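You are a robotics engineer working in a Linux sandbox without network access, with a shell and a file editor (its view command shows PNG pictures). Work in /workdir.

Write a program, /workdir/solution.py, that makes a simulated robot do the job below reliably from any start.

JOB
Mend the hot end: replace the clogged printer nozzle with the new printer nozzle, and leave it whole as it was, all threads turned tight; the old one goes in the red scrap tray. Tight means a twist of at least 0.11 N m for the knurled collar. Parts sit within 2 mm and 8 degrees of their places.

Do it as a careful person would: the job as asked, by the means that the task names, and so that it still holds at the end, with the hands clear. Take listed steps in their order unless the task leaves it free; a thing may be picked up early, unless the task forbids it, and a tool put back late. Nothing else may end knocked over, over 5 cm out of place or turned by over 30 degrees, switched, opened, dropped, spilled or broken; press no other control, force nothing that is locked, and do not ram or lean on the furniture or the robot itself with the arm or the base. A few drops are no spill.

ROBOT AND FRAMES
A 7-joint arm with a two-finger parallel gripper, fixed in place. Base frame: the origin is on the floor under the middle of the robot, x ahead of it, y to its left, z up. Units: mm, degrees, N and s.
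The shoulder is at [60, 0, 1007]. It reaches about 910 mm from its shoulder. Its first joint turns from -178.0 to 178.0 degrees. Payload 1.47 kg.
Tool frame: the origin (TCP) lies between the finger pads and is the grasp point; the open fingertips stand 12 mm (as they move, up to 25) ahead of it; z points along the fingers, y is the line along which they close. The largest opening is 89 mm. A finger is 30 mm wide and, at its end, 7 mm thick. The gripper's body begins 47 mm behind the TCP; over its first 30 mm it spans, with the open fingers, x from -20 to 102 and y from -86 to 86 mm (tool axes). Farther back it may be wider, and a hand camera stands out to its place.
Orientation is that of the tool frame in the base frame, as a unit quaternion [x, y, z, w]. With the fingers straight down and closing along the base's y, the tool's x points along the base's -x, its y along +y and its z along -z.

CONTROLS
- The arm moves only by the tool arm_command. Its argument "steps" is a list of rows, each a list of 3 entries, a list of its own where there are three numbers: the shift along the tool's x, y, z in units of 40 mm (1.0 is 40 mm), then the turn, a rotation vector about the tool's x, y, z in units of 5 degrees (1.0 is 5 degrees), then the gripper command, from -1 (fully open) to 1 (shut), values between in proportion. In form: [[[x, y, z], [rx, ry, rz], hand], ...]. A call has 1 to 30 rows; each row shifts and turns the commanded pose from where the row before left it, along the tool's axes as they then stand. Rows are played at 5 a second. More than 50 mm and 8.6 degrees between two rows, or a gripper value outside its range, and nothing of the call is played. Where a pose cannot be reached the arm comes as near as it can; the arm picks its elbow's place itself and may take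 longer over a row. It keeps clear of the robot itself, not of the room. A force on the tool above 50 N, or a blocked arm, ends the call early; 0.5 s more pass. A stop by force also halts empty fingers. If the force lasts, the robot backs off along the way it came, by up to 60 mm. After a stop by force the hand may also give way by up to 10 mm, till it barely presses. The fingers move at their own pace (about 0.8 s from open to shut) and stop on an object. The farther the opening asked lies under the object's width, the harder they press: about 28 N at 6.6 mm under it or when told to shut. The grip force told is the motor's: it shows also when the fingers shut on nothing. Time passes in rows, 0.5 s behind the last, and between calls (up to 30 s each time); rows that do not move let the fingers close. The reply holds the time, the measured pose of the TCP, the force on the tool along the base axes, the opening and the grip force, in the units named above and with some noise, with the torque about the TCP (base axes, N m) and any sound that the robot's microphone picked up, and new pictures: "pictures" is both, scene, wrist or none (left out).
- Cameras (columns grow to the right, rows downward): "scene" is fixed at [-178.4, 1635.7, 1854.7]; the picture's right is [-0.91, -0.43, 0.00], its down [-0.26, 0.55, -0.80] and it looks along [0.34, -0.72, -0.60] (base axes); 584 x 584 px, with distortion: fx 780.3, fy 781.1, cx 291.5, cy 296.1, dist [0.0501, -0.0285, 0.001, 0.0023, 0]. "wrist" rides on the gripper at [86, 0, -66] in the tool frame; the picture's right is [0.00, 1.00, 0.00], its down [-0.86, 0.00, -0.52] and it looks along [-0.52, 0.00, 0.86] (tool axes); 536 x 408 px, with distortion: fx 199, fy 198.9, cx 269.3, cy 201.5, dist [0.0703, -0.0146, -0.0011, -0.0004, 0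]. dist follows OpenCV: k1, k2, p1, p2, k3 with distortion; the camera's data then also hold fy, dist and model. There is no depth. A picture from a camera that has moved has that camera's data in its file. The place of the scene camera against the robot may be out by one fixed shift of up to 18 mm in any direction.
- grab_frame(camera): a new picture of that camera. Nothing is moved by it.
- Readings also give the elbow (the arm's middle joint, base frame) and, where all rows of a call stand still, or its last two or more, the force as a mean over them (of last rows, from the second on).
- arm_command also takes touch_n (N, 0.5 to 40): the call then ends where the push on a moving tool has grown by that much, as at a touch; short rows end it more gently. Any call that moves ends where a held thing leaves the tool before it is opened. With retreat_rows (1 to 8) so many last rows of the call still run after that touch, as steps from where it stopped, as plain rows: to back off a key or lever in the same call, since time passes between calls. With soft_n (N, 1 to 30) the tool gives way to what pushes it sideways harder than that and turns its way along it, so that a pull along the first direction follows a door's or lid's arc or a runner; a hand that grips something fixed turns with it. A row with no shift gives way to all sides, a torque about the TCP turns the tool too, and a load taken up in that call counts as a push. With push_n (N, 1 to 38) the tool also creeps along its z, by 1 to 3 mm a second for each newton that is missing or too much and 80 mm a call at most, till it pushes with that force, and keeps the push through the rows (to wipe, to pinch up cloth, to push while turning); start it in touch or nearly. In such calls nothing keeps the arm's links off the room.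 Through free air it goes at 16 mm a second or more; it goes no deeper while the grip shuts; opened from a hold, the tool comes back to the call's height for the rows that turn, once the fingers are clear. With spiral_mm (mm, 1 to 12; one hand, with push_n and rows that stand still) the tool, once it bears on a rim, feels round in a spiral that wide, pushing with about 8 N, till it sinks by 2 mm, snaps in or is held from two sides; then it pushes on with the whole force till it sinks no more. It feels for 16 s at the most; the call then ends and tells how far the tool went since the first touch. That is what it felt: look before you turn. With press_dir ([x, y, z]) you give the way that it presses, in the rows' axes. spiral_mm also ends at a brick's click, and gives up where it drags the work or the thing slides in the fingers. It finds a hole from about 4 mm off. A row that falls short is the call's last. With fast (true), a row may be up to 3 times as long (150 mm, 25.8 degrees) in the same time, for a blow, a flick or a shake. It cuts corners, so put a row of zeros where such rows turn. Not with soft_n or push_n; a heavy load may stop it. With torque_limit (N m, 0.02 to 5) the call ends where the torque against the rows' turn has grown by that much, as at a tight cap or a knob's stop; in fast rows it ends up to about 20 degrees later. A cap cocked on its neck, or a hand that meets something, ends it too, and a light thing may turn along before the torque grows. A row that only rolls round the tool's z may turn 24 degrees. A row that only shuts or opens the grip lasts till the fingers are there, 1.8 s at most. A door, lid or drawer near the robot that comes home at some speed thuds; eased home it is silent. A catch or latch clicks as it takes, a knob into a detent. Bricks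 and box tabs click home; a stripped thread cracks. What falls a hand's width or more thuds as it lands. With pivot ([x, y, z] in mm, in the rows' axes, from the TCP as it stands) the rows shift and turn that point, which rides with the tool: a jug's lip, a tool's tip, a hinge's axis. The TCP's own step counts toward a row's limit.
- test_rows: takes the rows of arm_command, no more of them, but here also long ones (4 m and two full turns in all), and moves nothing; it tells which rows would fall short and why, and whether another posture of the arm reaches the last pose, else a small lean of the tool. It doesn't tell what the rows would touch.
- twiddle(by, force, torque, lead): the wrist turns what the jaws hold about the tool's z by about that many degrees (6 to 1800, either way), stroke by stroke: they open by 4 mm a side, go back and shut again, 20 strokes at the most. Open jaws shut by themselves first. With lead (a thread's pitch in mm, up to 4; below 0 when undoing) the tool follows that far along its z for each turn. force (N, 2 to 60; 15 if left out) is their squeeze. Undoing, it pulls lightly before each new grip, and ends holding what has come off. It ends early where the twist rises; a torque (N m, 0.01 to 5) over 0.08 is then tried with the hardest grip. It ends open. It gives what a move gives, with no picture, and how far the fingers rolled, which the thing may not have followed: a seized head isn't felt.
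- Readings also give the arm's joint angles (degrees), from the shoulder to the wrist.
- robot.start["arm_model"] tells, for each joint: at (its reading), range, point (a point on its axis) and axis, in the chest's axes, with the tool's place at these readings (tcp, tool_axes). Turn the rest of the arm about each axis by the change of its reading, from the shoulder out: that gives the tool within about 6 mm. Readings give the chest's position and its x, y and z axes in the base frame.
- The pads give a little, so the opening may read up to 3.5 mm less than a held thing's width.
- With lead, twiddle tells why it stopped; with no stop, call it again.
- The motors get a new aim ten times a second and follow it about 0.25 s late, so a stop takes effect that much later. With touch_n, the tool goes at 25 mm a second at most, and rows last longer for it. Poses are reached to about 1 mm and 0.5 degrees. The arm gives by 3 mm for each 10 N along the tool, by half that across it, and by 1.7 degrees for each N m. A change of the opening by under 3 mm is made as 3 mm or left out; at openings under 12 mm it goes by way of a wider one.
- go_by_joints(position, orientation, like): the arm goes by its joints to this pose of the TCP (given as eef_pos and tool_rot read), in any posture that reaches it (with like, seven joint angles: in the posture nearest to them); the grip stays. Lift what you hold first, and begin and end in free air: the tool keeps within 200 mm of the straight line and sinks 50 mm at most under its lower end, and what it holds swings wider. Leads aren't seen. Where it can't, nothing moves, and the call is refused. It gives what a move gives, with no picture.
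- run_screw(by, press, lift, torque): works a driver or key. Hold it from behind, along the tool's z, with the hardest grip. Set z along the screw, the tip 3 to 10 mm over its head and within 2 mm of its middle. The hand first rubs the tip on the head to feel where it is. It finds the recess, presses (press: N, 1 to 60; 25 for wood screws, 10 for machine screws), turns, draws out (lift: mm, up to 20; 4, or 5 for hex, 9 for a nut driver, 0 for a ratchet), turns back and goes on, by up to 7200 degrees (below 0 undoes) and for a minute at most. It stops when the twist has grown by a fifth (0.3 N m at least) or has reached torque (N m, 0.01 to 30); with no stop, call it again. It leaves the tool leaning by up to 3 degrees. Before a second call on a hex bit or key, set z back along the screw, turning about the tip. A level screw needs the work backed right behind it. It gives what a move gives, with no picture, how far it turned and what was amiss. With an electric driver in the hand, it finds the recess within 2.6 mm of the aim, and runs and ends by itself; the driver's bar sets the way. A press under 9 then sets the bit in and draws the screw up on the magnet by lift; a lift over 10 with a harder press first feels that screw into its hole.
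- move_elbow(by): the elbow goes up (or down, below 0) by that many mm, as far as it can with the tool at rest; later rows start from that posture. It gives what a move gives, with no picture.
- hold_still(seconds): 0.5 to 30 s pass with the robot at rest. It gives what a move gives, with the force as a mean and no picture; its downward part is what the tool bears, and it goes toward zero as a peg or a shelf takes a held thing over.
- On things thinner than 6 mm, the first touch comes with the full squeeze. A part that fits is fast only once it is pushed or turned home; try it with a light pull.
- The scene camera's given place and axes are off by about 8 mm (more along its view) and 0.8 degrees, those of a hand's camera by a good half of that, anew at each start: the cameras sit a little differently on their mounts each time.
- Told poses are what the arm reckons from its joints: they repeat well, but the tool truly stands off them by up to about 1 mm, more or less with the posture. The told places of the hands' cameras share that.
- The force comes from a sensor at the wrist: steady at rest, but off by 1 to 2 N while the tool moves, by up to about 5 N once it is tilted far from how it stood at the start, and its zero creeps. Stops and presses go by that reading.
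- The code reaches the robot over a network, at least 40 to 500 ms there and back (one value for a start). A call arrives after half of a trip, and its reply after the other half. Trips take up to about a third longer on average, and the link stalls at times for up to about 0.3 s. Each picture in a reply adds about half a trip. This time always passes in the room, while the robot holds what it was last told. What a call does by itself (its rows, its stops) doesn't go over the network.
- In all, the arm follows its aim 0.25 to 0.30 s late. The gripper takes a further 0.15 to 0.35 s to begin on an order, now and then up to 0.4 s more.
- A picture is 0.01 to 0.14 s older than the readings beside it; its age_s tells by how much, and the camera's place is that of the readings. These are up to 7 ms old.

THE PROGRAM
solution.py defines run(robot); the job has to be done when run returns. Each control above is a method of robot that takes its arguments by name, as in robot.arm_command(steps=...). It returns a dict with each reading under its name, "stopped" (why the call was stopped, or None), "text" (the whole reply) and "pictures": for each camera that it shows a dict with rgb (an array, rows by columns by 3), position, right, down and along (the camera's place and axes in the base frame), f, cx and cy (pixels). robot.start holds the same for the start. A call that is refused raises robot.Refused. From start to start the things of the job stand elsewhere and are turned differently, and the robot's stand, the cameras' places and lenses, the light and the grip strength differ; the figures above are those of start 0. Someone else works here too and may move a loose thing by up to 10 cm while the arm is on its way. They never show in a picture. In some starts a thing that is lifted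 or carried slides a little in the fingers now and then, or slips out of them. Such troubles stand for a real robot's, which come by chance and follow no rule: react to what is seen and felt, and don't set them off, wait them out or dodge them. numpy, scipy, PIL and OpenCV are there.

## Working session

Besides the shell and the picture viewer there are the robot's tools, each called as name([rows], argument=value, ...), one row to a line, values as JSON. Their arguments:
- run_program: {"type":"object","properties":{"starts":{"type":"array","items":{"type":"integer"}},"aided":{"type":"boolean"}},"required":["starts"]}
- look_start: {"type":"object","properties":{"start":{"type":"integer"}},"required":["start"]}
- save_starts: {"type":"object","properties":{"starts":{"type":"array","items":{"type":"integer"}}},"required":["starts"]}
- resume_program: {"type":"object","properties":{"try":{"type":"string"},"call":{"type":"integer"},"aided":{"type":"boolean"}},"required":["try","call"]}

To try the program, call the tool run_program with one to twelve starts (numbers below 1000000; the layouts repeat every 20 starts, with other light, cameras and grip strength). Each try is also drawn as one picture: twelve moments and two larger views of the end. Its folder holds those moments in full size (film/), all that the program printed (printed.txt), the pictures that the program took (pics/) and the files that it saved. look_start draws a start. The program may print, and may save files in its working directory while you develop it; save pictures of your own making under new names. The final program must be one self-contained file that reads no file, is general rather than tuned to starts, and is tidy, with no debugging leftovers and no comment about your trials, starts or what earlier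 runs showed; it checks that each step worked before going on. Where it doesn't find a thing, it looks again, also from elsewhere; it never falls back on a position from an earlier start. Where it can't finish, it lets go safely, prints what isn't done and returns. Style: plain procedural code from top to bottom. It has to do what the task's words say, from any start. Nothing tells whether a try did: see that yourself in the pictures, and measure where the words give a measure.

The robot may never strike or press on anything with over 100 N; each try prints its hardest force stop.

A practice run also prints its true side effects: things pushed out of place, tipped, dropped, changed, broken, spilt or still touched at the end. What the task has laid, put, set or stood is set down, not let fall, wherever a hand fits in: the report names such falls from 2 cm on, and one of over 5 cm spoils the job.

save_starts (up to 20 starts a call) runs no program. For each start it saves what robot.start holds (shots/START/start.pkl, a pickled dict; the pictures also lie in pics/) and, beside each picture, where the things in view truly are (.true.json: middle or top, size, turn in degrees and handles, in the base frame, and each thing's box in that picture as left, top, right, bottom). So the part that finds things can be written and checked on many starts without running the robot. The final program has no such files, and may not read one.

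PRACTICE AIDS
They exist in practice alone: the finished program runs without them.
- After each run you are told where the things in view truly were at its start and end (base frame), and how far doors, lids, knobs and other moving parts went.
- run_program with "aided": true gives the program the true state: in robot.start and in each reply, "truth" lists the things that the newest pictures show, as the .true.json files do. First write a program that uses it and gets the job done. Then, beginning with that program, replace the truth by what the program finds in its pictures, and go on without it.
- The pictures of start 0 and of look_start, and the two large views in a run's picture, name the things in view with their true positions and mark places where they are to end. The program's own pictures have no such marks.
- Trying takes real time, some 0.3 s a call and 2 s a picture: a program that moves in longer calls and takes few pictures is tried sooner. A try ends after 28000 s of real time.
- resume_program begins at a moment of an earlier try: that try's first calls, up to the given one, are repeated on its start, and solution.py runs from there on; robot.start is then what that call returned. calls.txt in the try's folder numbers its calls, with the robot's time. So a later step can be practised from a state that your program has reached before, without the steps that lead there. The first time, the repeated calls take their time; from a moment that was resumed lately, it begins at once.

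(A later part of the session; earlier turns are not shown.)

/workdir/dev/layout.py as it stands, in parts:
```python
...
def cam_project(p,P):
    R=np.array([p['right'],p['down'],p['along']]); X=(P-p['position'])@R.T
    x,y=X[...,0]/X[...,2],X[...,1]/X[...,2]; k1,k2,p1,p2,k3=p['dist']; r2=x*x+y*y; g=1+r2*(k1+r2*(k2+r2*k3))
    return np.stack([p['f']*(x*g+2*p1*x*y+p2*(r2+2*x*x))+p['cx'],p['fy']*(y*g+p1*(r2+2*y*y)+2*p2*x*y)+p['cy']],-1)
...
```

View /workdir/dev/m.png

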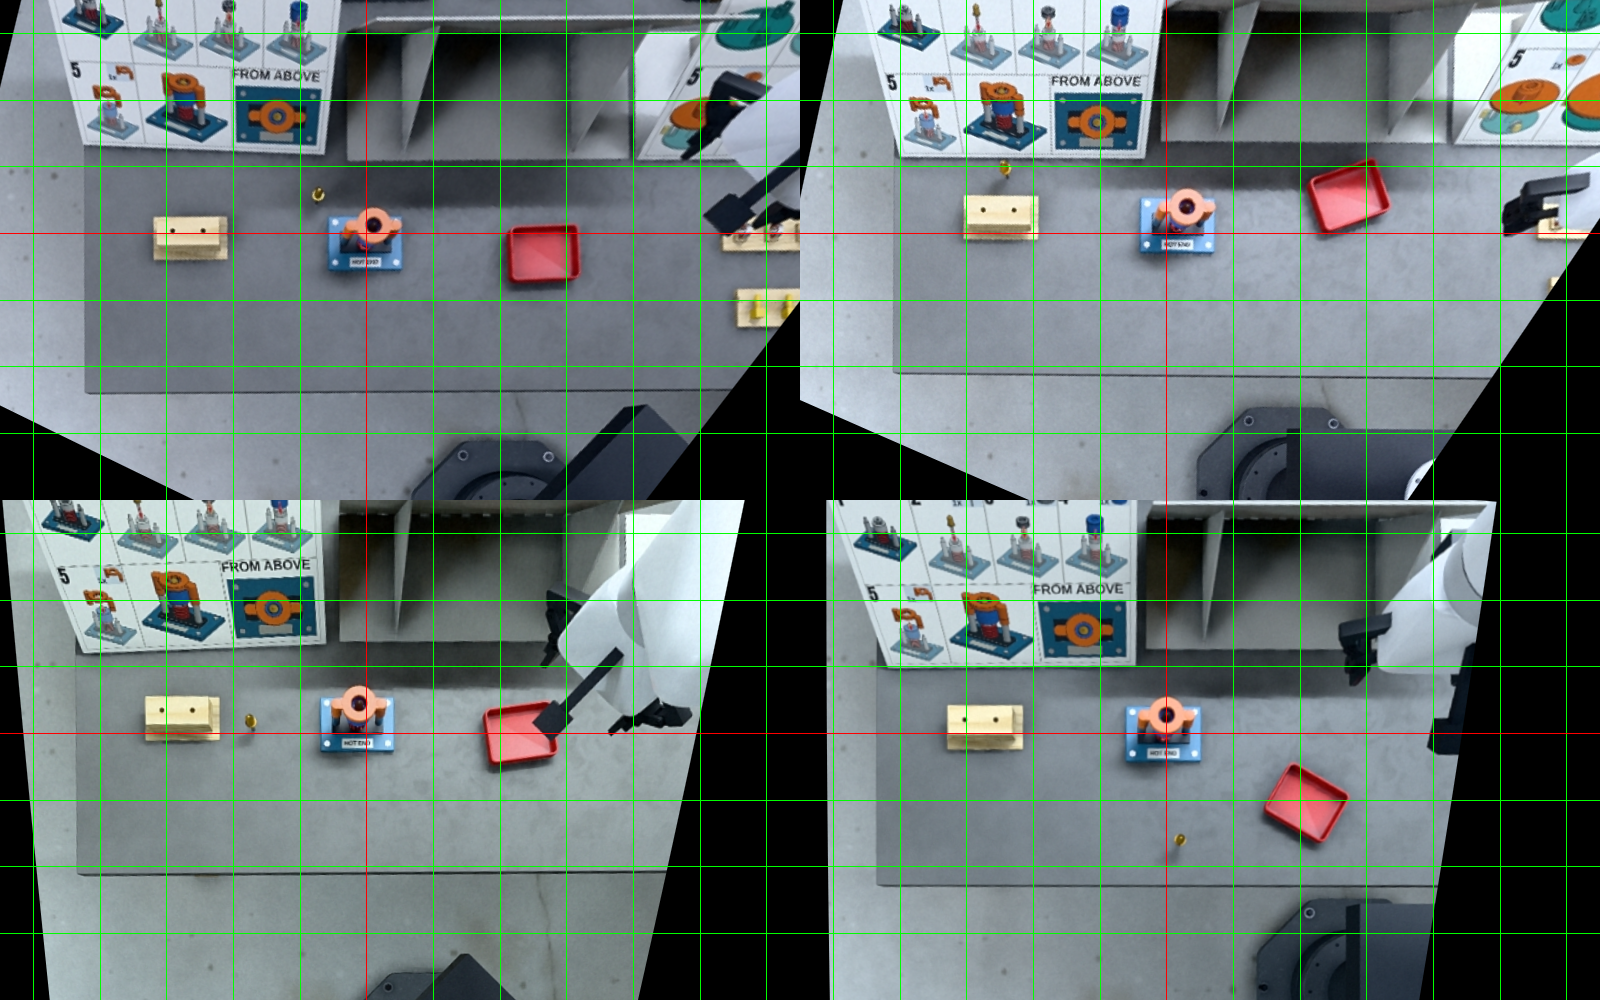

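View /workdir/dev/wr9.png

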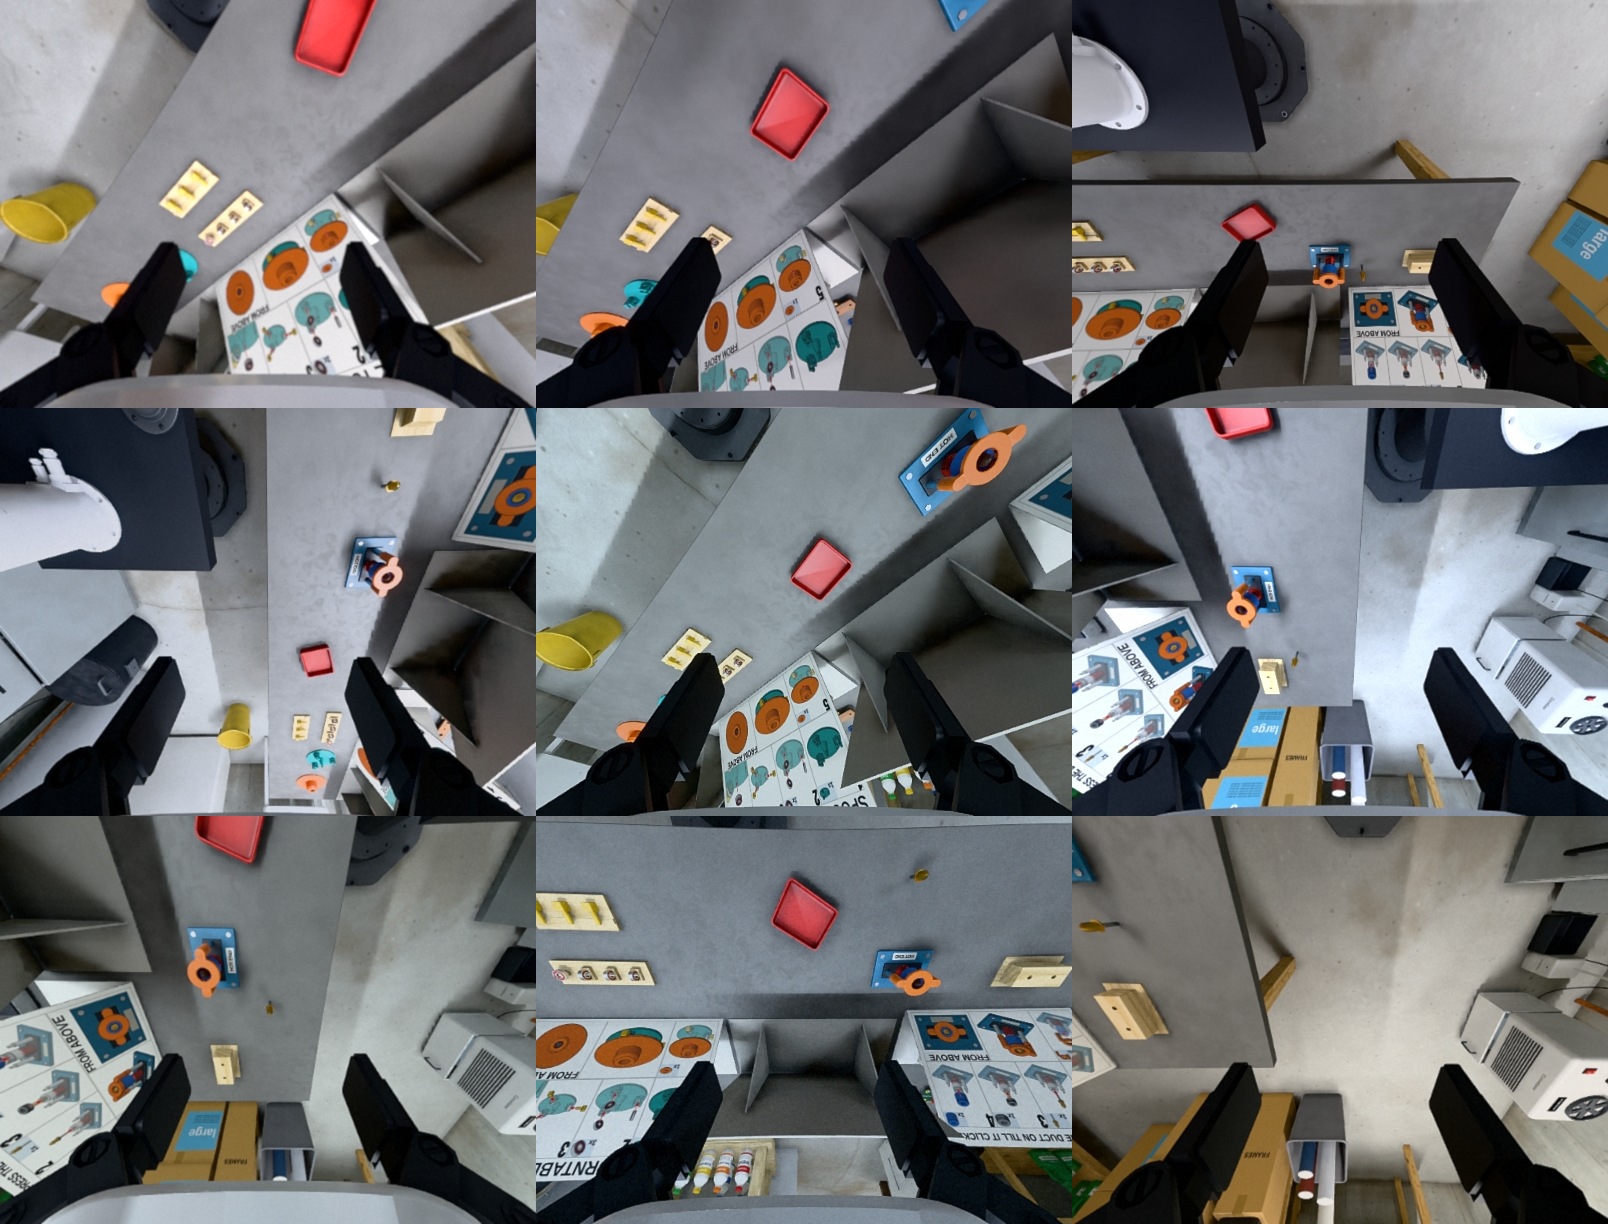

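```bash
cd /workdir; cat > dev/io_.py <<'E'
import json, numpy as np, cv2
def load(path):
    p=json.load(open(path.replace('.png','.json')))
    for k in('position','right','down','along','dist'): p[k]=np.array(p[k],float)
    p['rgb']=cv2.imread(path)[:,:,::-1].copy()
    return p
E
cat > dev/meas.py <<'E'
import sys; sys.path.insert(0,'dev')
from io_ import *
from scipy.spatial.transform import Rotation as Rot
from scipy.optimize import least_squares
from scipy.ndimage import map_coordinates, gaussian_filter
def proj(p,P,c):
    R=np.array([p['right'],p['down'],p['along']]); X=((P-p['position'])@R.T-c[:3])@Rot.from_rotvec(np.radians(c[3:6])).as_matrix()
    x,y=X[...,0]/X[...,2],X[...,1]/X[...,2]; k1,k2,p1,p2,k3=p['dist']; r2=x*x+y*y; g=1+r2*(k1+r2*(k2+r2*k3))
    return np.stack([p['f']*(x*g+2*p1*x*y+p2*(r2+2*x*x))+p['cx'],p['fy']*(y*g+p1*(r2+2*y*y)+2*p2*x*y)+p['cy']],-1)
# plate, label, bolts: bundle adjustment on straight edges
files=['003_start3/pics/%03d'%i for i in (1,2,3,4,8,12)]+['004_start3/pics/%03d'%i for i in (46,47,51,55,83,84,87,91)]+['006_start3/pics/%03d'%i for i in (124,127,144,146,147)]
pics=[load('runs/'+f+'_wrist.png') for f in files]
def W(L): return np.stack([460+L[...,1],300-L[...,0],730+L[...,2]],-1)
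names=['px','py','pz','lx','ly0','ly1','x0','y0']
g0=np.array([55,40,5,24,-34,-22,0,0.])
def edges(g):
    px,py,pz,lx,ly0,ly1,x0,y0=g; out=[]
    for (xa,xb,ya,yb) in((-px,px,-py,py),(-lx,lx,ly0,ly1)):
        C=np.array([[xa,ya,pz],[xb,ya,pz],[xb,yb,pz],[xa,yb,pz]])+[x0,y0,0]
        for i in range(4):
            t=np.linspace(.1,.9,14)[:,None]; out.append((C[i]*(1-t)+C[(i+1)%4]*t,np.tile((C[(i+1)%4]-C[i])/np.linalg.norm(C[(i+1)%4]-C[i]),(14,1))))
    return np.vstack([o[0] for o in out]),np.vstack([o[1] for o in out])
x=np.r_[np.zeros(6),g0]
for L in(7,5,3,2,2):
    obs=[]
    P,T=edges(x[6:])
    for p in pics:
        uv=proj(p,W(P),x[:6]); t=proj(p,W(P+T),x[:6])-uv; t/=np.linalg.norm(t,axis=1)[:,None]; n=np.c_[t[:,1],-t[:,0]]
        s=np.arange(-L,L+.01,.25); q=uv[:,None]+n[:,None]*s[None,:,None]
        im=p['rgb'].astype(float); f=gaussian_filter(im[...,2]-im[...,0],.7)
        v=map_coordinates(f,[q[...,1],q[...,0]],order=3); d=np.gradient(v,axis=1)*4
        cen=proj(p,W(np.array([[0,-28,5.]])),x[:6])[0]; sg=np.sign(((uv-cen)*n).sum(1)); sg[:56]*=-1
        d*=sg[:,None]; k=d.argmax(1); ok=(d.max(1)>10)&(k>0)&(k<len(s)-1)
        cam=np.array([300-p['position'][1],p['position'][0]-460]); 
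        side=np.r_[[cam[1]<-40]*14,[cam[0]>55]*14,[cam[1]>40]*14,[cam[0]<-55]*14,[False]*56]
        ok&=~side
        obs.append((ok,uv+n*s[k][:,None],n))
    def res(x):
        P,_=edges(x[6:]); return np.concatenate([((proj(p,W(P[ok]),x[:6])-e[ok])*n[ok]).sum(1) for p,(ok,e,n) in zip(pics,obs)])
    r=least_squares(res,x,loss='cauchy',f_scale=.5); x=r.x
    print(L,len(r.fun),np.median(abs(r.fun)).round(2),x[:6].round(2),dict(zip(names,x[6:].round(2).tolist())))
np.save('dev/cal3.npy',x)
E
python3 dev/meas.py
```

```text
7 1703 0.3 [ 0.29 -2.24  9.26 -0.13 -0.18  0.05] {'px': 54.5, 'py': 39.69, 'pz': 7.52, 'lx': 23.43, 'ly0': -36.43, 'ly1': -21.6, 'x0': 0.62, 'y0': 1.9}
5 1696 0.29 [ 0.23 -1.99  9.33 -0.06 -0.18  0.08] {'px': 54.44, 'py': 39.61, 'pz': 7.6, 'lx': 23.39, 'ly0': -36.35, 'ly1': -21.52, 'x0': 0.63, 'y0': 1.83}
3 1687 0.26 [ 0.27 -1.93  9.2  -0.05 -0.19  0.06] {'px': 54.48, 'py': 39.64, 'pz': 7.62, 'lx': 23.4, 'ly0': -36.39, 'ly1': -21.57, 'x0': 0.64, 'y0': 1.85}
2 1668 0.26 [ 0.25 -1.82  9.14 -0.02 -0.19  0.06] {'px': 54.49, 'py': 39.65, 'pz': 7.66, 'lx': 23.41, 'ly0': -36.4, 'ly1': -21.58, 'x0': 0.64, 'y0': 1.85}
2 1669 0.25 [ 0.25 -1.81  9.12 -0.02 -0.19  0.06] {'px': 54.5, 'py': 39.65, 'pz': 7.67, 'lx': 23.42, 'ly0': -36.42, 'ly1': -21.58, 'x0': 0.64, 'y0': 1.84}
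```

```bash
cd /workdir; cat > dev/meas2.py <<'E'
import sys; sys.path.insert(0,'dev')
from io_ import *
from scipy.spatial.transform import Rotation as Rot
from scipy.optimize import least_squares
from scipy.ndimage import map_coordinates, gaussian_filter
def proj(p,P,c):
    R=np.array([p['right'],p['down'],p['along']]); X=((P-p['position'])@R.T-c[:3])@Rot.from_rotvec(np.radians(c[3:6])).as_matrix()
    x,y=X[...,0]/X[...,2],X[...,1]/X[...,2]; k1,k2,p1,p2,k3=p['dist']; r2=x*x+y*y; g=1+r2*(k1+r2*(k2+r2*k3))
    return np.stack([p['f']*(x*g+2*p1*x*y+p2*(r2+2*x*x))+p['cx'],p['fy']*(y*g+p1*(r2+2*y*y)+2*p2*x*y)+p['cy']],-1)
A=np.linspace(0,2*np.pi,48,endpoint=False)
def rnd(x,y,*prof): return np.vstack([np.c_[x+r*np.cos(A),y+r*np.sin(A),np.full(48,z)] for z,r in prof])
def box(x0,x1,y0,y1,z0,z1): return np.array([[x,y,z] for x in(x0,x1) for y in(y0,y1) for z in(z0,z1)],float)
def W(L): return np.stack([460+L[...,1],300-L[...,0],730+L[...,2]],-1)
def samples(p,sets,hide,c):
    hulls=[];idx=[]
    for V in sets+hide:
        uv=proj(p,W(V),c); h=cv2.convexHull(uv.astype(np.float32),returnPoints=False)[:,0]; hulls.append(uv[h]); idx.append(h)
    out=[];off=0
    for k,V in enumerate(sets):
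        h=hulls[k]; e=np.roll(h,-1,0)-h; ln=np.linalg.norm(e,axis=1); cum=np.r_[0,np.cumsum(ln)]
        for s in np.arange(0,cum[-1],2.0):
            i=np.searchsorted(cum,s,'right')-1; t=(s-cum[i])/ln[i]; q=h[i]+t*e[i]
            if min(q)<6 or q[0]>530 or q[1]>400: continue
            if any(cv2.pointPolygonTest(hulls[j].astype(np.float32),tuple(map(float,q)),True)>-2 for j in range(len(hulls)) if j!=k): continue
            n=np.array([e[i,1],-e[i,0]])/ln[i]
            if n@(q-h.mean(0))<0: n=-n
            out.append((off+idx[k][i],off+idx[k][(i+1)%len(h)],t,*n))
        off+=len(V)
    return np.array(out).reshape(-1,5)
def pts(sets,s):
    V=np.vstack(sets); return V[s[:,0].astype(int)]*(1-s[:,2:3])+V[s[:,1].astype(int)]*s[:,2:3]
def solve(g0,marks,c0,freecam,Ls=(6,4,3,2,2),show=None):
    names=list(g0); x=np.r_[c0,[g0[k] for k in names]]
    for L in Ls:
        obs=[]; g=dict(zip(names,x[6:]))
        for f,p,w in marks:
            sets,hide=f(g); s=samples(p,sets,hide,x[:6])
            if not len(s): continue
            uv=proj(p,W(pts(sets,s)),x[:6]); n=s[:,3:]
            u=np.arange(-L,L+.01,.25); q=uv[:,None]+n[:,None]*u[None,:,None]
            im=gaussian_filter(p['rgb'].astype(float)@(w if w is not None else np.ones(3)/3),.6)
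            d=-np.gradient(map_coordinates(im,[q[...,1],q[...,0]],order=3),axis=1)*4
            if w is None: d=abs(d)
            k=d.argmax(1); ok=(d.max(1)>6)&(k>0)&(k<len(u)-1)
            obs.append((f,p,s[ok],(uv+n*u[k][:,None])[ok]))
        def res(x):
            g=dict(zip(names,x[6:])); cache={}
            r=[((proj(p,W(pts(cache.setdefault(f,None) or cache.__setitem__(f,f(g)[0]) or cache[f],s)),x[:6])-e)*s[:,3:]).sum(1) for f,p,s,e in obs]
            return np.concatenate(r+[(x[:6]-c0)*(0 if freecam else 100),(x[6:]-[g0[k] for k in names])*.05])
        r=least_squares(res,x,loss='cauchy',f_scale=.5); x=r.x
    print(len(r.fun),np.median(abs(r.fun)).round(2),x[:6].round(2),dict(zip(names,x[6:].round(2).tolist())))
    return x
def pic(f): return load('runs/'+f[:3]+'_start3/pics/'+f[4:]+'_wrist.png')
def duct(g):
    X,Y=g['x0'],g['y0']
    return [rnd(X,Y,(g['rz'],g['rr']),(g['top'],g['rr']))]+[rnd(X+s*g['lx'],Y,(g['lz'],g['lr']),(g['top'],g['lr'])) for s in(-1,1)]+[box(X-g['lx'],X+g['lx'],Y-g['bw'],Y+g['bw'],g['rz'],g['top'])],[]
tall=[rnd(0,0,(5,13),(45,19),(76,19),(90,4)),rnd(31,0,(5,7),(62,7)),rnd(-31,0,(5,7),(62,7))]
dd=duct(dict(x0=0,y0=0,rz=76,rr=25,top=86,lx=31,lz=49,lr=8,bw=8))[0]
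def plate(g,h=tall): return [box(g['x0']-g['px'],g['x0']+g['px'],g['y0']-g['py'],g['y0']+g['py'],0,g['pz'])],h
def label(g,h=tall): return [box(g['x0']-g['ax'],g['x0']+g['ax'],g['y0']+g['ay0'],g['y0']+g['ay1'],g['pz'],g['pz']+.01)],h
def plated(g): return plate(g,tall+dd)
def labeld(g): return label(g,tall+dd)
def sock(g): return [rnd(g['x0'],g['y0'],(46,g['sr']),(g['sz'],g['sr2']))],[rnd(0,0,(70,7),(90,7))]
if __name__=='__main__':
    D=[pic(f) for f in('003/001','003/002','003/003','003/004','003/008','003/012','004/016','004/019')]
    B=[pic(f) for f in('004/046','004/047','004/051','004/055','004/083','004/084','004/087','004/091','006/124','006/127','006/144','006/146','006/147')]
    O=np.array([1,0,-1.]); 
    marks=[(duct,p,O) for p in D]+[(plated,p,-O) for p in D]+[(labeld,p,np.array([1.,0,0])) for p in D]+[(plate,p,-O) for p in B]+[(label,p,np.array([1.,0,0])) for p in B]
    g0=dict(x0=0,y0=0,rz=77,rr=24,top=85,lx=31,lz=50,lr=7.5,bw=7,px=55,py=40,pz=6,ax=24,ay0=-36,ay1=-22)
    x=solve(g0,marks,np.array([0,-1.8,8,0,0,0]),True); np.save('dev/cal3.npy',x)
E
time python3 dev/meas2.py
```

```text
5559 0.26 [ 0.11 -2.32 10.11 -0.02 -0.12  0.27] {'x0': 0.45, 'y0': 1.89, 'rz': 76.22, 'rr': 23.74, 'top': 83.58, 'lx': 31.4, 'lz': 49.22, 'lr': 7.17, 'bw': 6.67, 'px': 54.26, 'py': 39.38, 'pz': 7.22, 'ax': 23.18, 'ay0': -36.23, 'ay1': -21.71}
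real	0m4.482s
user	0m7.074s
sys	0m0.056s
```

```bash
cd /workdir; cat > dev/meas3.py <<'E'
from meas2 import *
x=np.load('dev/cal3.npy')
g0=dict(x0=0,y0=0,rz=77,rr=24,top=85,lx=31,lz=50,lr=7.5,bw=7,px=55,py=40,pz=6,ax=24,ay0=-36,ay1=-22)
g=dict(zip(g0,x[6:]))
O=np.array([1,0,-1.]); ims=[]
for f in('003/001','003/002','003/003','003/004','003/008','003/012','004/016','004/019'):
    p=pic(f)
    def mk(fn): return lambda h: fn({**g,**h})
    print(f,p['position'],end=' ')
    solve(dict(x0=g['x0'],y0=g['y0']),[(mk(duct),p,O)],x[:6],False,Ls=(3,2))
    solve(dict(x0=g['x0'],y0=g['y0']),[(mk(plated),p,-O),(mk(labeld),p,np.array([1.,0,0]))],x[:6],False,Ls=(3,2))
    if f in ('003/003','003/008','003/012','004/019'):
        im=cv2.resize(p['rgb'][:,:,::-1],None,fx=4,fy=4,interpolation=cv2.INTER_CUBIC)
        for fn in(duct,plated,labeld):
            sets,hide=fn(g); s=samples(p,sets,hide,x[:6]); uv=proj(p,W(pts(sets,s)),x[:6])
            for q in uv: cv2.circle(im,tuple(int(round(v*4+1.5)) for v in q),1,(0,255,0),-1)
        ims.append(im[120*4:330*4,180*4:360*4])
cv2.imwrite('dev/m.png',np.vstack([np.hstack(ims[:2]),np.hstack(ims[2:])]))
E
python3 dev/meas3.py
```

```text
003/001 [ 334.7  300.  1017.3] 86 0.25 [ 0.11 -2.32 10.11 -0.02 -0.12  0.27] {'x0': 0.09, 'y0': 3.43}
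138 0.24 [ 0.11 -2.32 10.11 -0.02 -0.12  0.27] {'x0': 0.0, 'y0': 2.77}
003/002 [373.9 300.7 936.2] 141 0.25 [ 0.11 -2.32 10.11 -0.02 -0.12  0.27] {'x0': 0.14, 'y0': 1.91}
194 0.24 [ 0.11 -2.32 10.11 -0.02 -0.12  0.27] {'x0': 0.18, 'y0': 1.71}
003/003 [373.9 299.5 907.1] 179 0.24 [ 0.11 -2.32 10.11 -0.34 -0.12  0.27] {'x0': 0.78, 'y0': 1.76}
220 0.02 [ 0.11 -2.32 10.11 -0.02 -0.12  0.27] {'x0': 0.89, 'y0': 0.98}
003/004 [414.7 299.6 917.2] 182 0.28 [ 0.11 -2.32 10.11 -0.02 -0.12  0.27] {'x0': 0.22, 'y0': 1.72}
235 0.24 [ 0.11 -2.32 10.11 -0.02 -0.12  0.27] {'x0': 0.37, 'y0': 1.72}
003/008 [460.2 386.9 907.1] 145 0.25 [ 0.11 -2.32 10.11  0.34 -0.12  0.27] {'x0': 0.02, 'y0': 2.28}
209 0.25 [ 0.11 -2.32 10.11 -0.02 -0.12  0.27] {'x0': 0.22, 'y0': 2.55}
003/012 [311.4 300.3 835. ] 150 0.26 [ 0.11 -2.32 10.11 -0.02 -0.12  0.27] {'x0': 0.44, 'y0': 1.74}
249 0.03 [ 0.11 -2.32 10.11 -0.26 -0.12  0.27] {'x0': 0.53, 'y0': 2.83}
004/016 [459.6 386.5 916.3] 139 0.25 [ 0.11 -2.32 10.11 -0.02 -0.12  0.27] {'x0': 0.59, 'y0': 0.88}
201 0.03 [ 0.11 -2.32 10.11 -0.02 -0.12  0.27] {'x0': 0.69, 'y0': 1.17}
004/019 [461.5 386.1 890.4] 170 0.25 [ 0.11 -2.32 10.11 -0.02 -0.12  0.27] {'x0': 0.63, 'y0': 1.83}
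232 0.02 [ 0.11 -2.32 10.11 -0.02 -0.12  0.27] {'x0': 0.33, 'y0': 2.06}
```

View /workdir/dev/m.png

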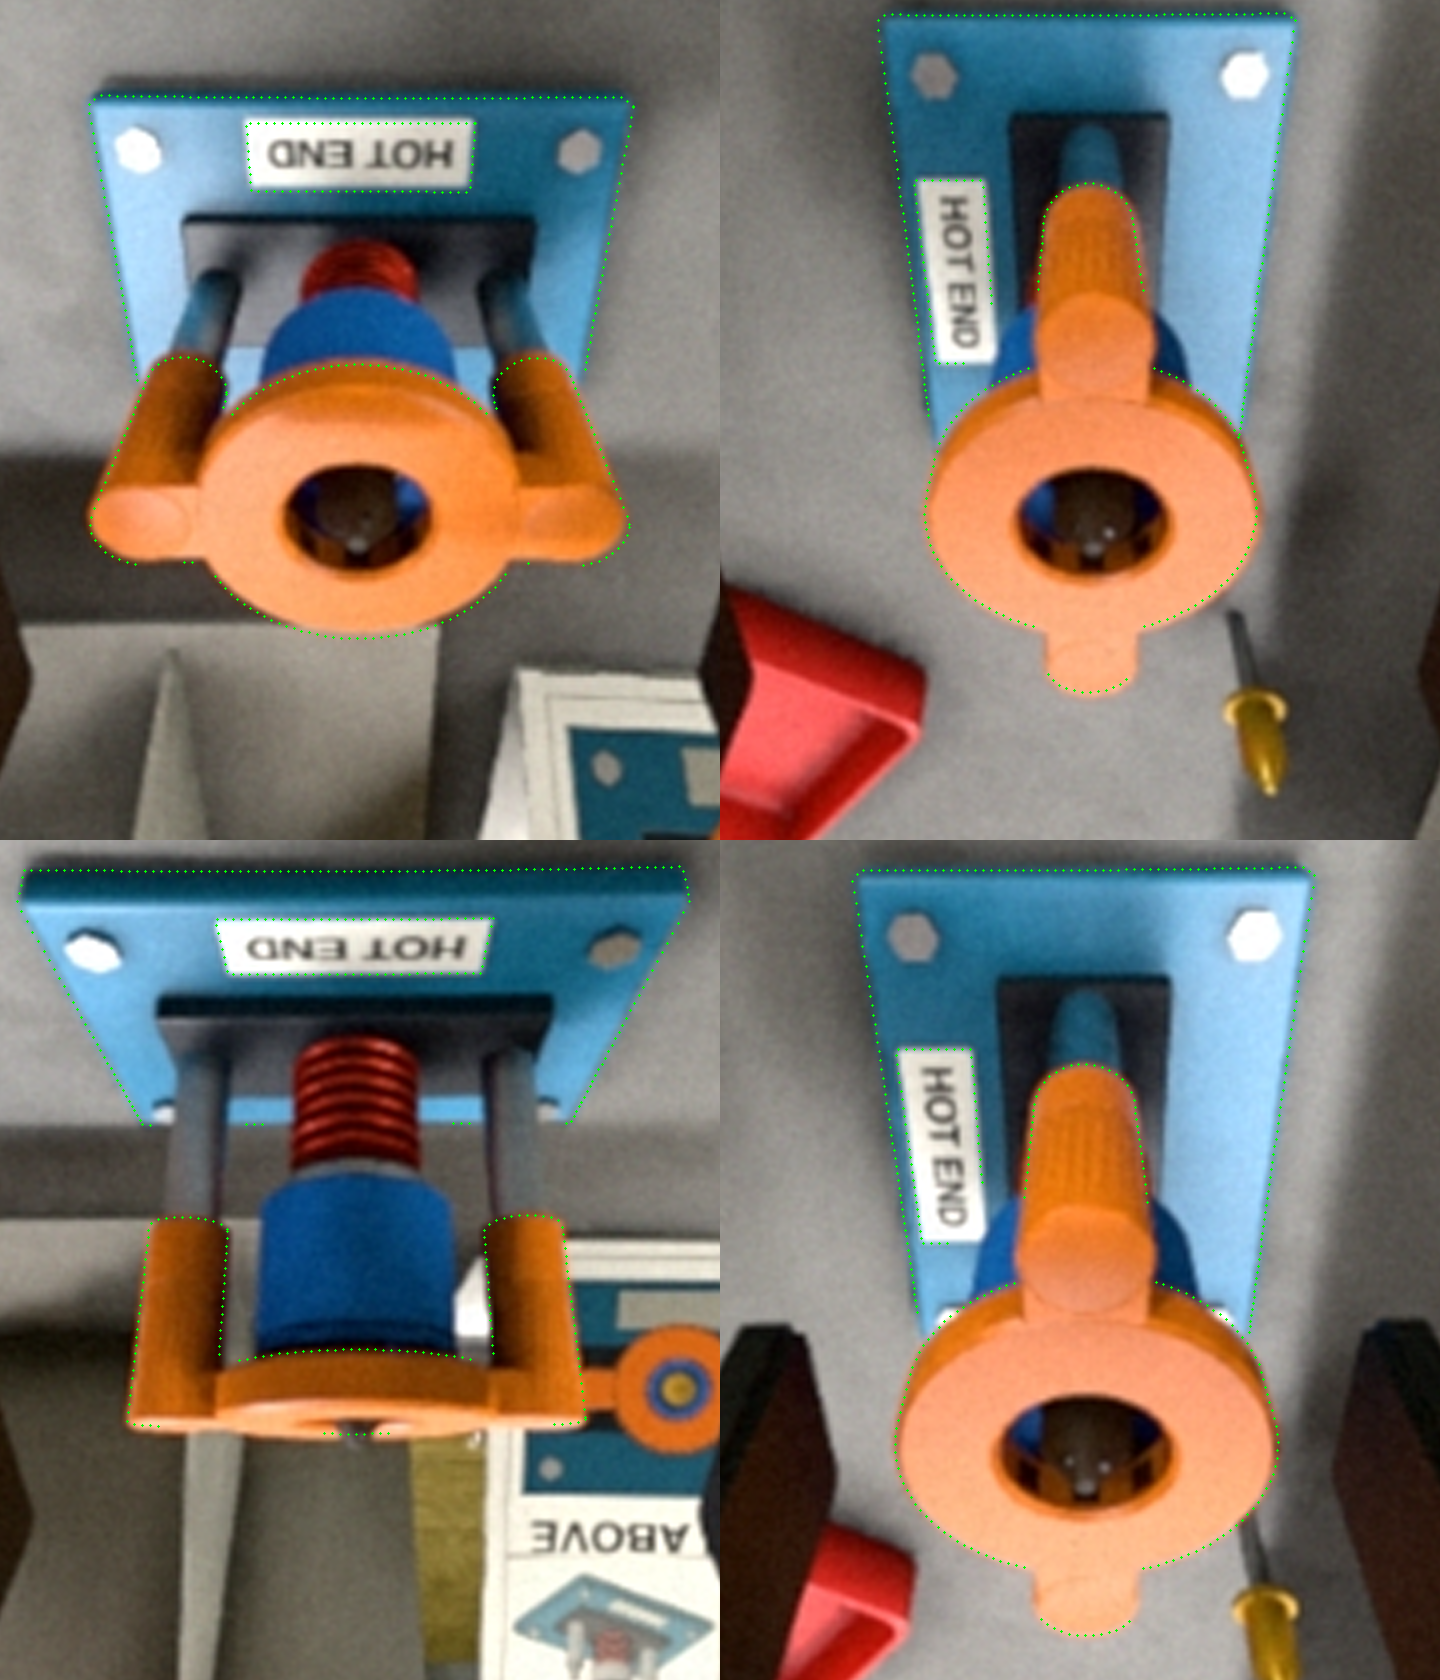

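```bash
cd /workdir; cat > dev/aided.py <<'E'
import numpy as np, cv2, pickle
from scipy.spatial.transform import Rotation as Rot
S = {}; DATA=[]; TRUE={}
def note(r, sync=False):
    if 'eef_pos' in r:
        S['mp'] = np.array(r['eef_pos'], float); S['mR'] = Rot.from_quat(r['tool_rot']).as_matrix()
        if sync or r['stopped'] or 'p' not in S: S['p'], S['R'] = S['mp'].copy(), S['mR'].copy()
        S['r'] = r
    for t in r.get('truth',[]):
        if 'centre' in t: TRUE[t['name']]=t
    return r
def extra(r):
    keys=('time','eef_pos','tool_rot','ft_force','wrist_torque','finger_gap','grasp_force','joint angles','elbow','chest','joints allow','pictures','mean force')
    return [l[:90] for l in r['text'].split('\n') if not l.startswith(keys)]
def log(tag, r):
    R=Rot.from_quat(r['tool_rot']).as_matrix()
    print(tag, r['eef_pos'], 'hd %.1f'%np.degrees(np.arctan2(-R[1,0],-R[0,0])), 'j7',r['joint angles'][6],'F', r['ft_force'], 'gap', r['finger_gap'], r['grasp_force'], 't', r['time'], *extra(r))
    return r
def rz(a): return Rot.from_euler('z', a, degrees=True).as_matrix()
def down(yaw, tilt=0.0): return rz(yaw) @ np.diag([-1,1,-1.]) @ Rot.from_euler('y', tilt, degrees=True).as_matrix()
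def hand(gap): return float(np.clip(1 - 2*gap/89.0, -1, 1))
def wrap(a): return (a+180)%360-180
def az(p): return np.degrees(np.arctan2(p[1],p[0]-60))
def tip(g): return -30+np.sqrt(55**2-(g/2-9)**2)
def move(robot, p, R=None, step=30.0, settle=0, pictures='none', **kw):
    R = S['R'] if R is None else R; p=np.array(p,float); p0,R0=S['p'],S['R']
    Q=Rot.from_matrix(R@R0.T).as_quat(); a=wrap(np.degrees(2*np.arctan2(Q[2],Q[3])))
    j7=S['r']['joint angles'][6]+wrap(az(p)-az(p0))
    a=min((a,a-360,a+360),key=lambda b:abs(j7-b)) if abs(j7-a)>172 else a
    sw=Rot.from_matrix(R@(rz(a)@R0).T).as_rotvec()
    n=max(1,int(np.ceil(max(np.linalg.norm(p-p0)/step,np.hypot(a,np.degrees(np.linalg.norm(sw)))/8))))
    Rs=[Rot.from_rotvec(sw*i/n).as_matrix()@rz(a*i/n)@R0 for i in range(n+1)]
    rows=[[(A.T@(p-p0)/n/40).tolist(),(Rot.from_matrix(A.T@B).as_rotvec(degrees=True)/5).tolist(),S['g']] for A,B in zip(Rs,Rs[1:])]+[[[0,0,0],[0,0,0],S['g']]]*settle
    S['p'], S['R'] = p, R
    while rows:
        part, rows = rows[:30], rows[30:]
        r = note(robot.arm_command(steps=part, pictures=('none' if rows else pictures), **kw))
        if r['stopped']:
            d=p-p0
            if 'now lies' in r['stopped'] and abs(a)<1 and d@d>0: S['p'],S['R']=p0+d*((S['mp']-p0)@d)/(d@d),R
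            break
    if not r['stopped'] and np.linalg.norm(S['mp']-p)>3 and abs(r['ft_force'][2])<3: print('  OFF',np.round(S['mp']-p,1))
    return log('move %s'%np.round(p,1), r)
def look(robot,tag,p=None,R=None,step=30,cam='wrist'):
    r=move(robot,S['p'] if p is None else p,R,step,settle=3,pictures=cam)
    DATA.append(dict(tag=tag,**{k:v for k,v in r.items() if k!='text'}))
    for t in r['truth']:
        if 'centre' in t and tag.split()[0] in t['name']: print('   TRUE',tag,t['centre'],t['yaw'],t['tilt'],'in hand',np.round(S['mR'].T@(t['centre']-S['mp']),1))
    return r
def grip(robot, gap):
    S['g'] = hand(gap)
    return log('grip %s'%gap, note(robot.arm_command(steps=[[[0,0,0],[0,0,0],S['g']]])))
def T(n): return next(t for k,t in TRUE.items() if n in k)
def C(n): return np.array(T(n)['centre'],float)
def job(robot):
    note(robot.start); S['g']=-1
    H=np.r_[C('duct')[:2],730]; yaw=T('duct')['yaw']; L=lambda x,y,z: H+rz(yaw)@[x,y,z]
    hd=min((yaw,yaw+180),key=lambda h:abs(wrap(az(H)-h-180))); R=down(hd)
    up=lambda p,z: np.r_[p[:2],730+z]
    move(robot,up(S['p'],max(S['p'][2]-730,320)))
    q=H.copy(); q[:2]-=70*(H[:2]-[60,0])/np.linalg.norm(H[:2]-[60,0])
    look(robot,'over',up(q,320),down(az(H)-30),cam='both')
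    look(robot,'over',L(0,-70,230),R)
    look(robot,'over',L(0,-70,230),down(hd+180))
    move(robot,L(0,-20,150))
    for h,z in((hd+180,115),(yaw-90,115),(hd,115),(hd,150)):
        look(robot,'cal',L(0,0,z),down(h))
    hf=min((yaw+90-40,yaw+90+40),key=lambda h:abs(wrap(az(H)-h-180)))
    look(robot,'cal',L(0,0,115),down(hf))
    look(robot,'cal',L(0,0,120),down(hd,-25))
    look(robot,'cal',L(0,0,120),down(hd,25))
    move(robot,L(0,0,130),R)
    spots=[]
    for k in range(3):
        best=None
        for x in range(-200,201,10):
            for y in range(-165,1,5):
                p=L(x,y,0); re=np.hypot(p[0]-60,p[1])
                if not 330<re<650 or np.hypot(x,y)<125: continue
                if any(np.hypot(*(p-o)[:2])<85 for o in spots+[C('new')]) or np.hypot(*(p-C('tray'))[:2])<115 or (x<-140 and y>-90): continue
                if best is None or np.hypot(x,y)<best[0]: best=(np.hypot(x,y),p)
        spots.append(best[1])
    def lay(name,p,zg,gap):
        look(robot,name+' held',up(S['p'],150))
        look(robot,name+' held',up(p,150))
        look(robot,name+' held',up(p,zg+10))
        move(robot,up(p,zg-8),step=1.5,touch_n=2)
        grip(robot,gap)
        look(robot,name+' laid',up(S['p'],zg+30),step=10)
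        move(robot,up(S['p'],150))
    def pick(name,zg,gap,shut,Rg=None,off=np.zeros(3)):
        Rg=R if Rg is None else Rg
        grip(robot,gap)
        move(robot,up(C(name)+off,150),Rg)
        look(robot,name+' lying',up(C(name)+off,zg+60))
        look(robot,name+' lying',up(C(name)+off,zg+30))
        look(robot,name+' lying',up(C(name)+off,zg),step=8)
        grip(robot,shut)
        look(robot,name+' gripped')
        look(robot,name+' held',up(S['p'],150))
    # duct
    grip(robot,70); look(robot,'duct seated',L(0,0,93),step=10); grip(robot,0); look(robot,'duct gripped')
    for i in range(14):
        r=move(robot,S['p']+[0,0,1.5])
        if 'pop' in r['text']: break
    move(robot,L(0,0,135),step=6)
    lay('duct',spots[0],43,70)
    move(robot,L(0,0,150)); grip(robot,55); look(robot,'sock seated',L(0,0,115)); look(robot,'sock seated',L(0,0,82),step=10); grip(robot,30); look(robot,'sock gripped')
    move(robot,L(0,0,135),step=6)
    lay('sock',spots[1],36,60)
    move(robot,L(0,0,150)); grip(robot,42); look(robot,'collar seated',L(0,0,115)); look(robot,'collar seated',L(0,0,87.5),step=8)
    for i in range(3):
        r=log('tw',note(robot.twiddle(by=-1440,force=30,torque=0.5,lead=-1.0),True))
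        if r['stopped']: break
    S['g']=hand(20); look(robot,'collar gripped'); move(robot,up(S['p'],135),step=6); move(robot,L(0,0,135),R)
    lay('collar',spots[2],28,50)
    move(robot,L(0,0,150)); grip(robot,30); look(robot,'clogged seated',L(0,0,120)); look(robot,'clogged seated',L(0,0,96),step=8); grip(robot,0); look(robot,'clogged gripped')
    look(robot,'clogged held',L(0,0,140),step=6)
    look(robot,'tray',up(C('tray'),150))
    lay('clogged',C('tray'),64,35)
    N=C('new'); loc=rz(-yaw)@(N-H)
    if np.hypot(N[0]-60,N[1])>690: h,tilt=az(N)+180,35
    elif loc[1]>50: h,tilt=yaw-90,35
    else: h,tilt=hd,0
    Rg=down(h,tilt); off=-Rg[:,2]*tip(12); zg=(35 if tilt==0 else 38)+off[2]
    move(robot,L(0,-80,150)); move(robot,L(0,-80,150),Rg)
    pick('new',zg,35,0,Rg,off)
    Ri=down(hd,tilt); off=-Ri[:,2]*tip(12)
    move(robot,L(0,-80,150)); move(robot,L(0,-80,150),Ri); look(robot,'new held',up(H+off,150))
    look(robot,'new held',up(H+off,zg+72))
    e=H-C('new'); e[2]=0
    move(robot,up(S['p']+e,zg+72))
    move(robot,up(S['p'],zg+30),step=2,touch_n=4)
    grip(robot,35); look(robot,'new seated',up(S['p'],120),step=10); move(robot,L(0,0,150),R)
    pick('collar',27.5,50,0)
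    move(robot,L(0,0,150)); look(robot,'collar held',L(0,0,116))
    move(robot,L(0,0,82),step=1.5,touch_n=4); look(robot,'collar set')
    for i in range(3):
        r=log('tw',note(robot.twiddle(by=1440,force=20,torque=0.18,lead=1.0),True))
        if r['stopped']: break
    S['g']=hand(42); move(robot,up(S['p'],115),step=8); look(robot,'collar seated',L(0,0,115),R); move(robot,L(0,0,150))
    pick('sock',36,60,30)
    move(robot,L(0,0,150)); look(robot,'sock held',L(0,0,130))
    move(robot,L(0,0,76),step=2,touch_n=8); grip(robot,55); look(robot,'sock seated',L(0,0,115),step=10); move(robot,L(0,0,150))
    pick('duct',43,70,0,down(hd+wrap(T('duct')['yaw']-yaw)))
    move(robot,L(0,0,150),R); look(robot,'duct held',L(0,0,135)); look(robot,'duct held',L(0,0,110),step=10)
    move(robot,L(0,0,85),step=1.5,touch_n=8); grip(robot,70); look(robot,'duct set',L(0,0,120),step=10)
    grip(robot,30); move(robot,L(0,0,100),step=1.5,touch_n=3)
    for f in (10,15,20,25,30,35):
        r=log('push %d'%f,note(robot.arm_command(steps=[[[0,0,0],[0,0,0],S['g']]]*10,push_n=f)))
        if 'heard' in r['text']: break
    note(r,True); move(robot,up(S['p'],125)); look(robot,'duct seated',L(0,0,115)); move(robot,L(0,0,170))
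def run(robot):
    try: job(robot)
    finally:
        for d in DATA:
            for p in d['pictures'].values(): p['rgb']=cv2.imencode('.png',p['rgb'])[1]
        pickle.dump(DATA,open('data.pkl','wb'))
E
cp dev/aided.py solution.py; df -h /workdir | tail -1
```

```text
/dev/vda        252G  1.5G   80G   2% /
```

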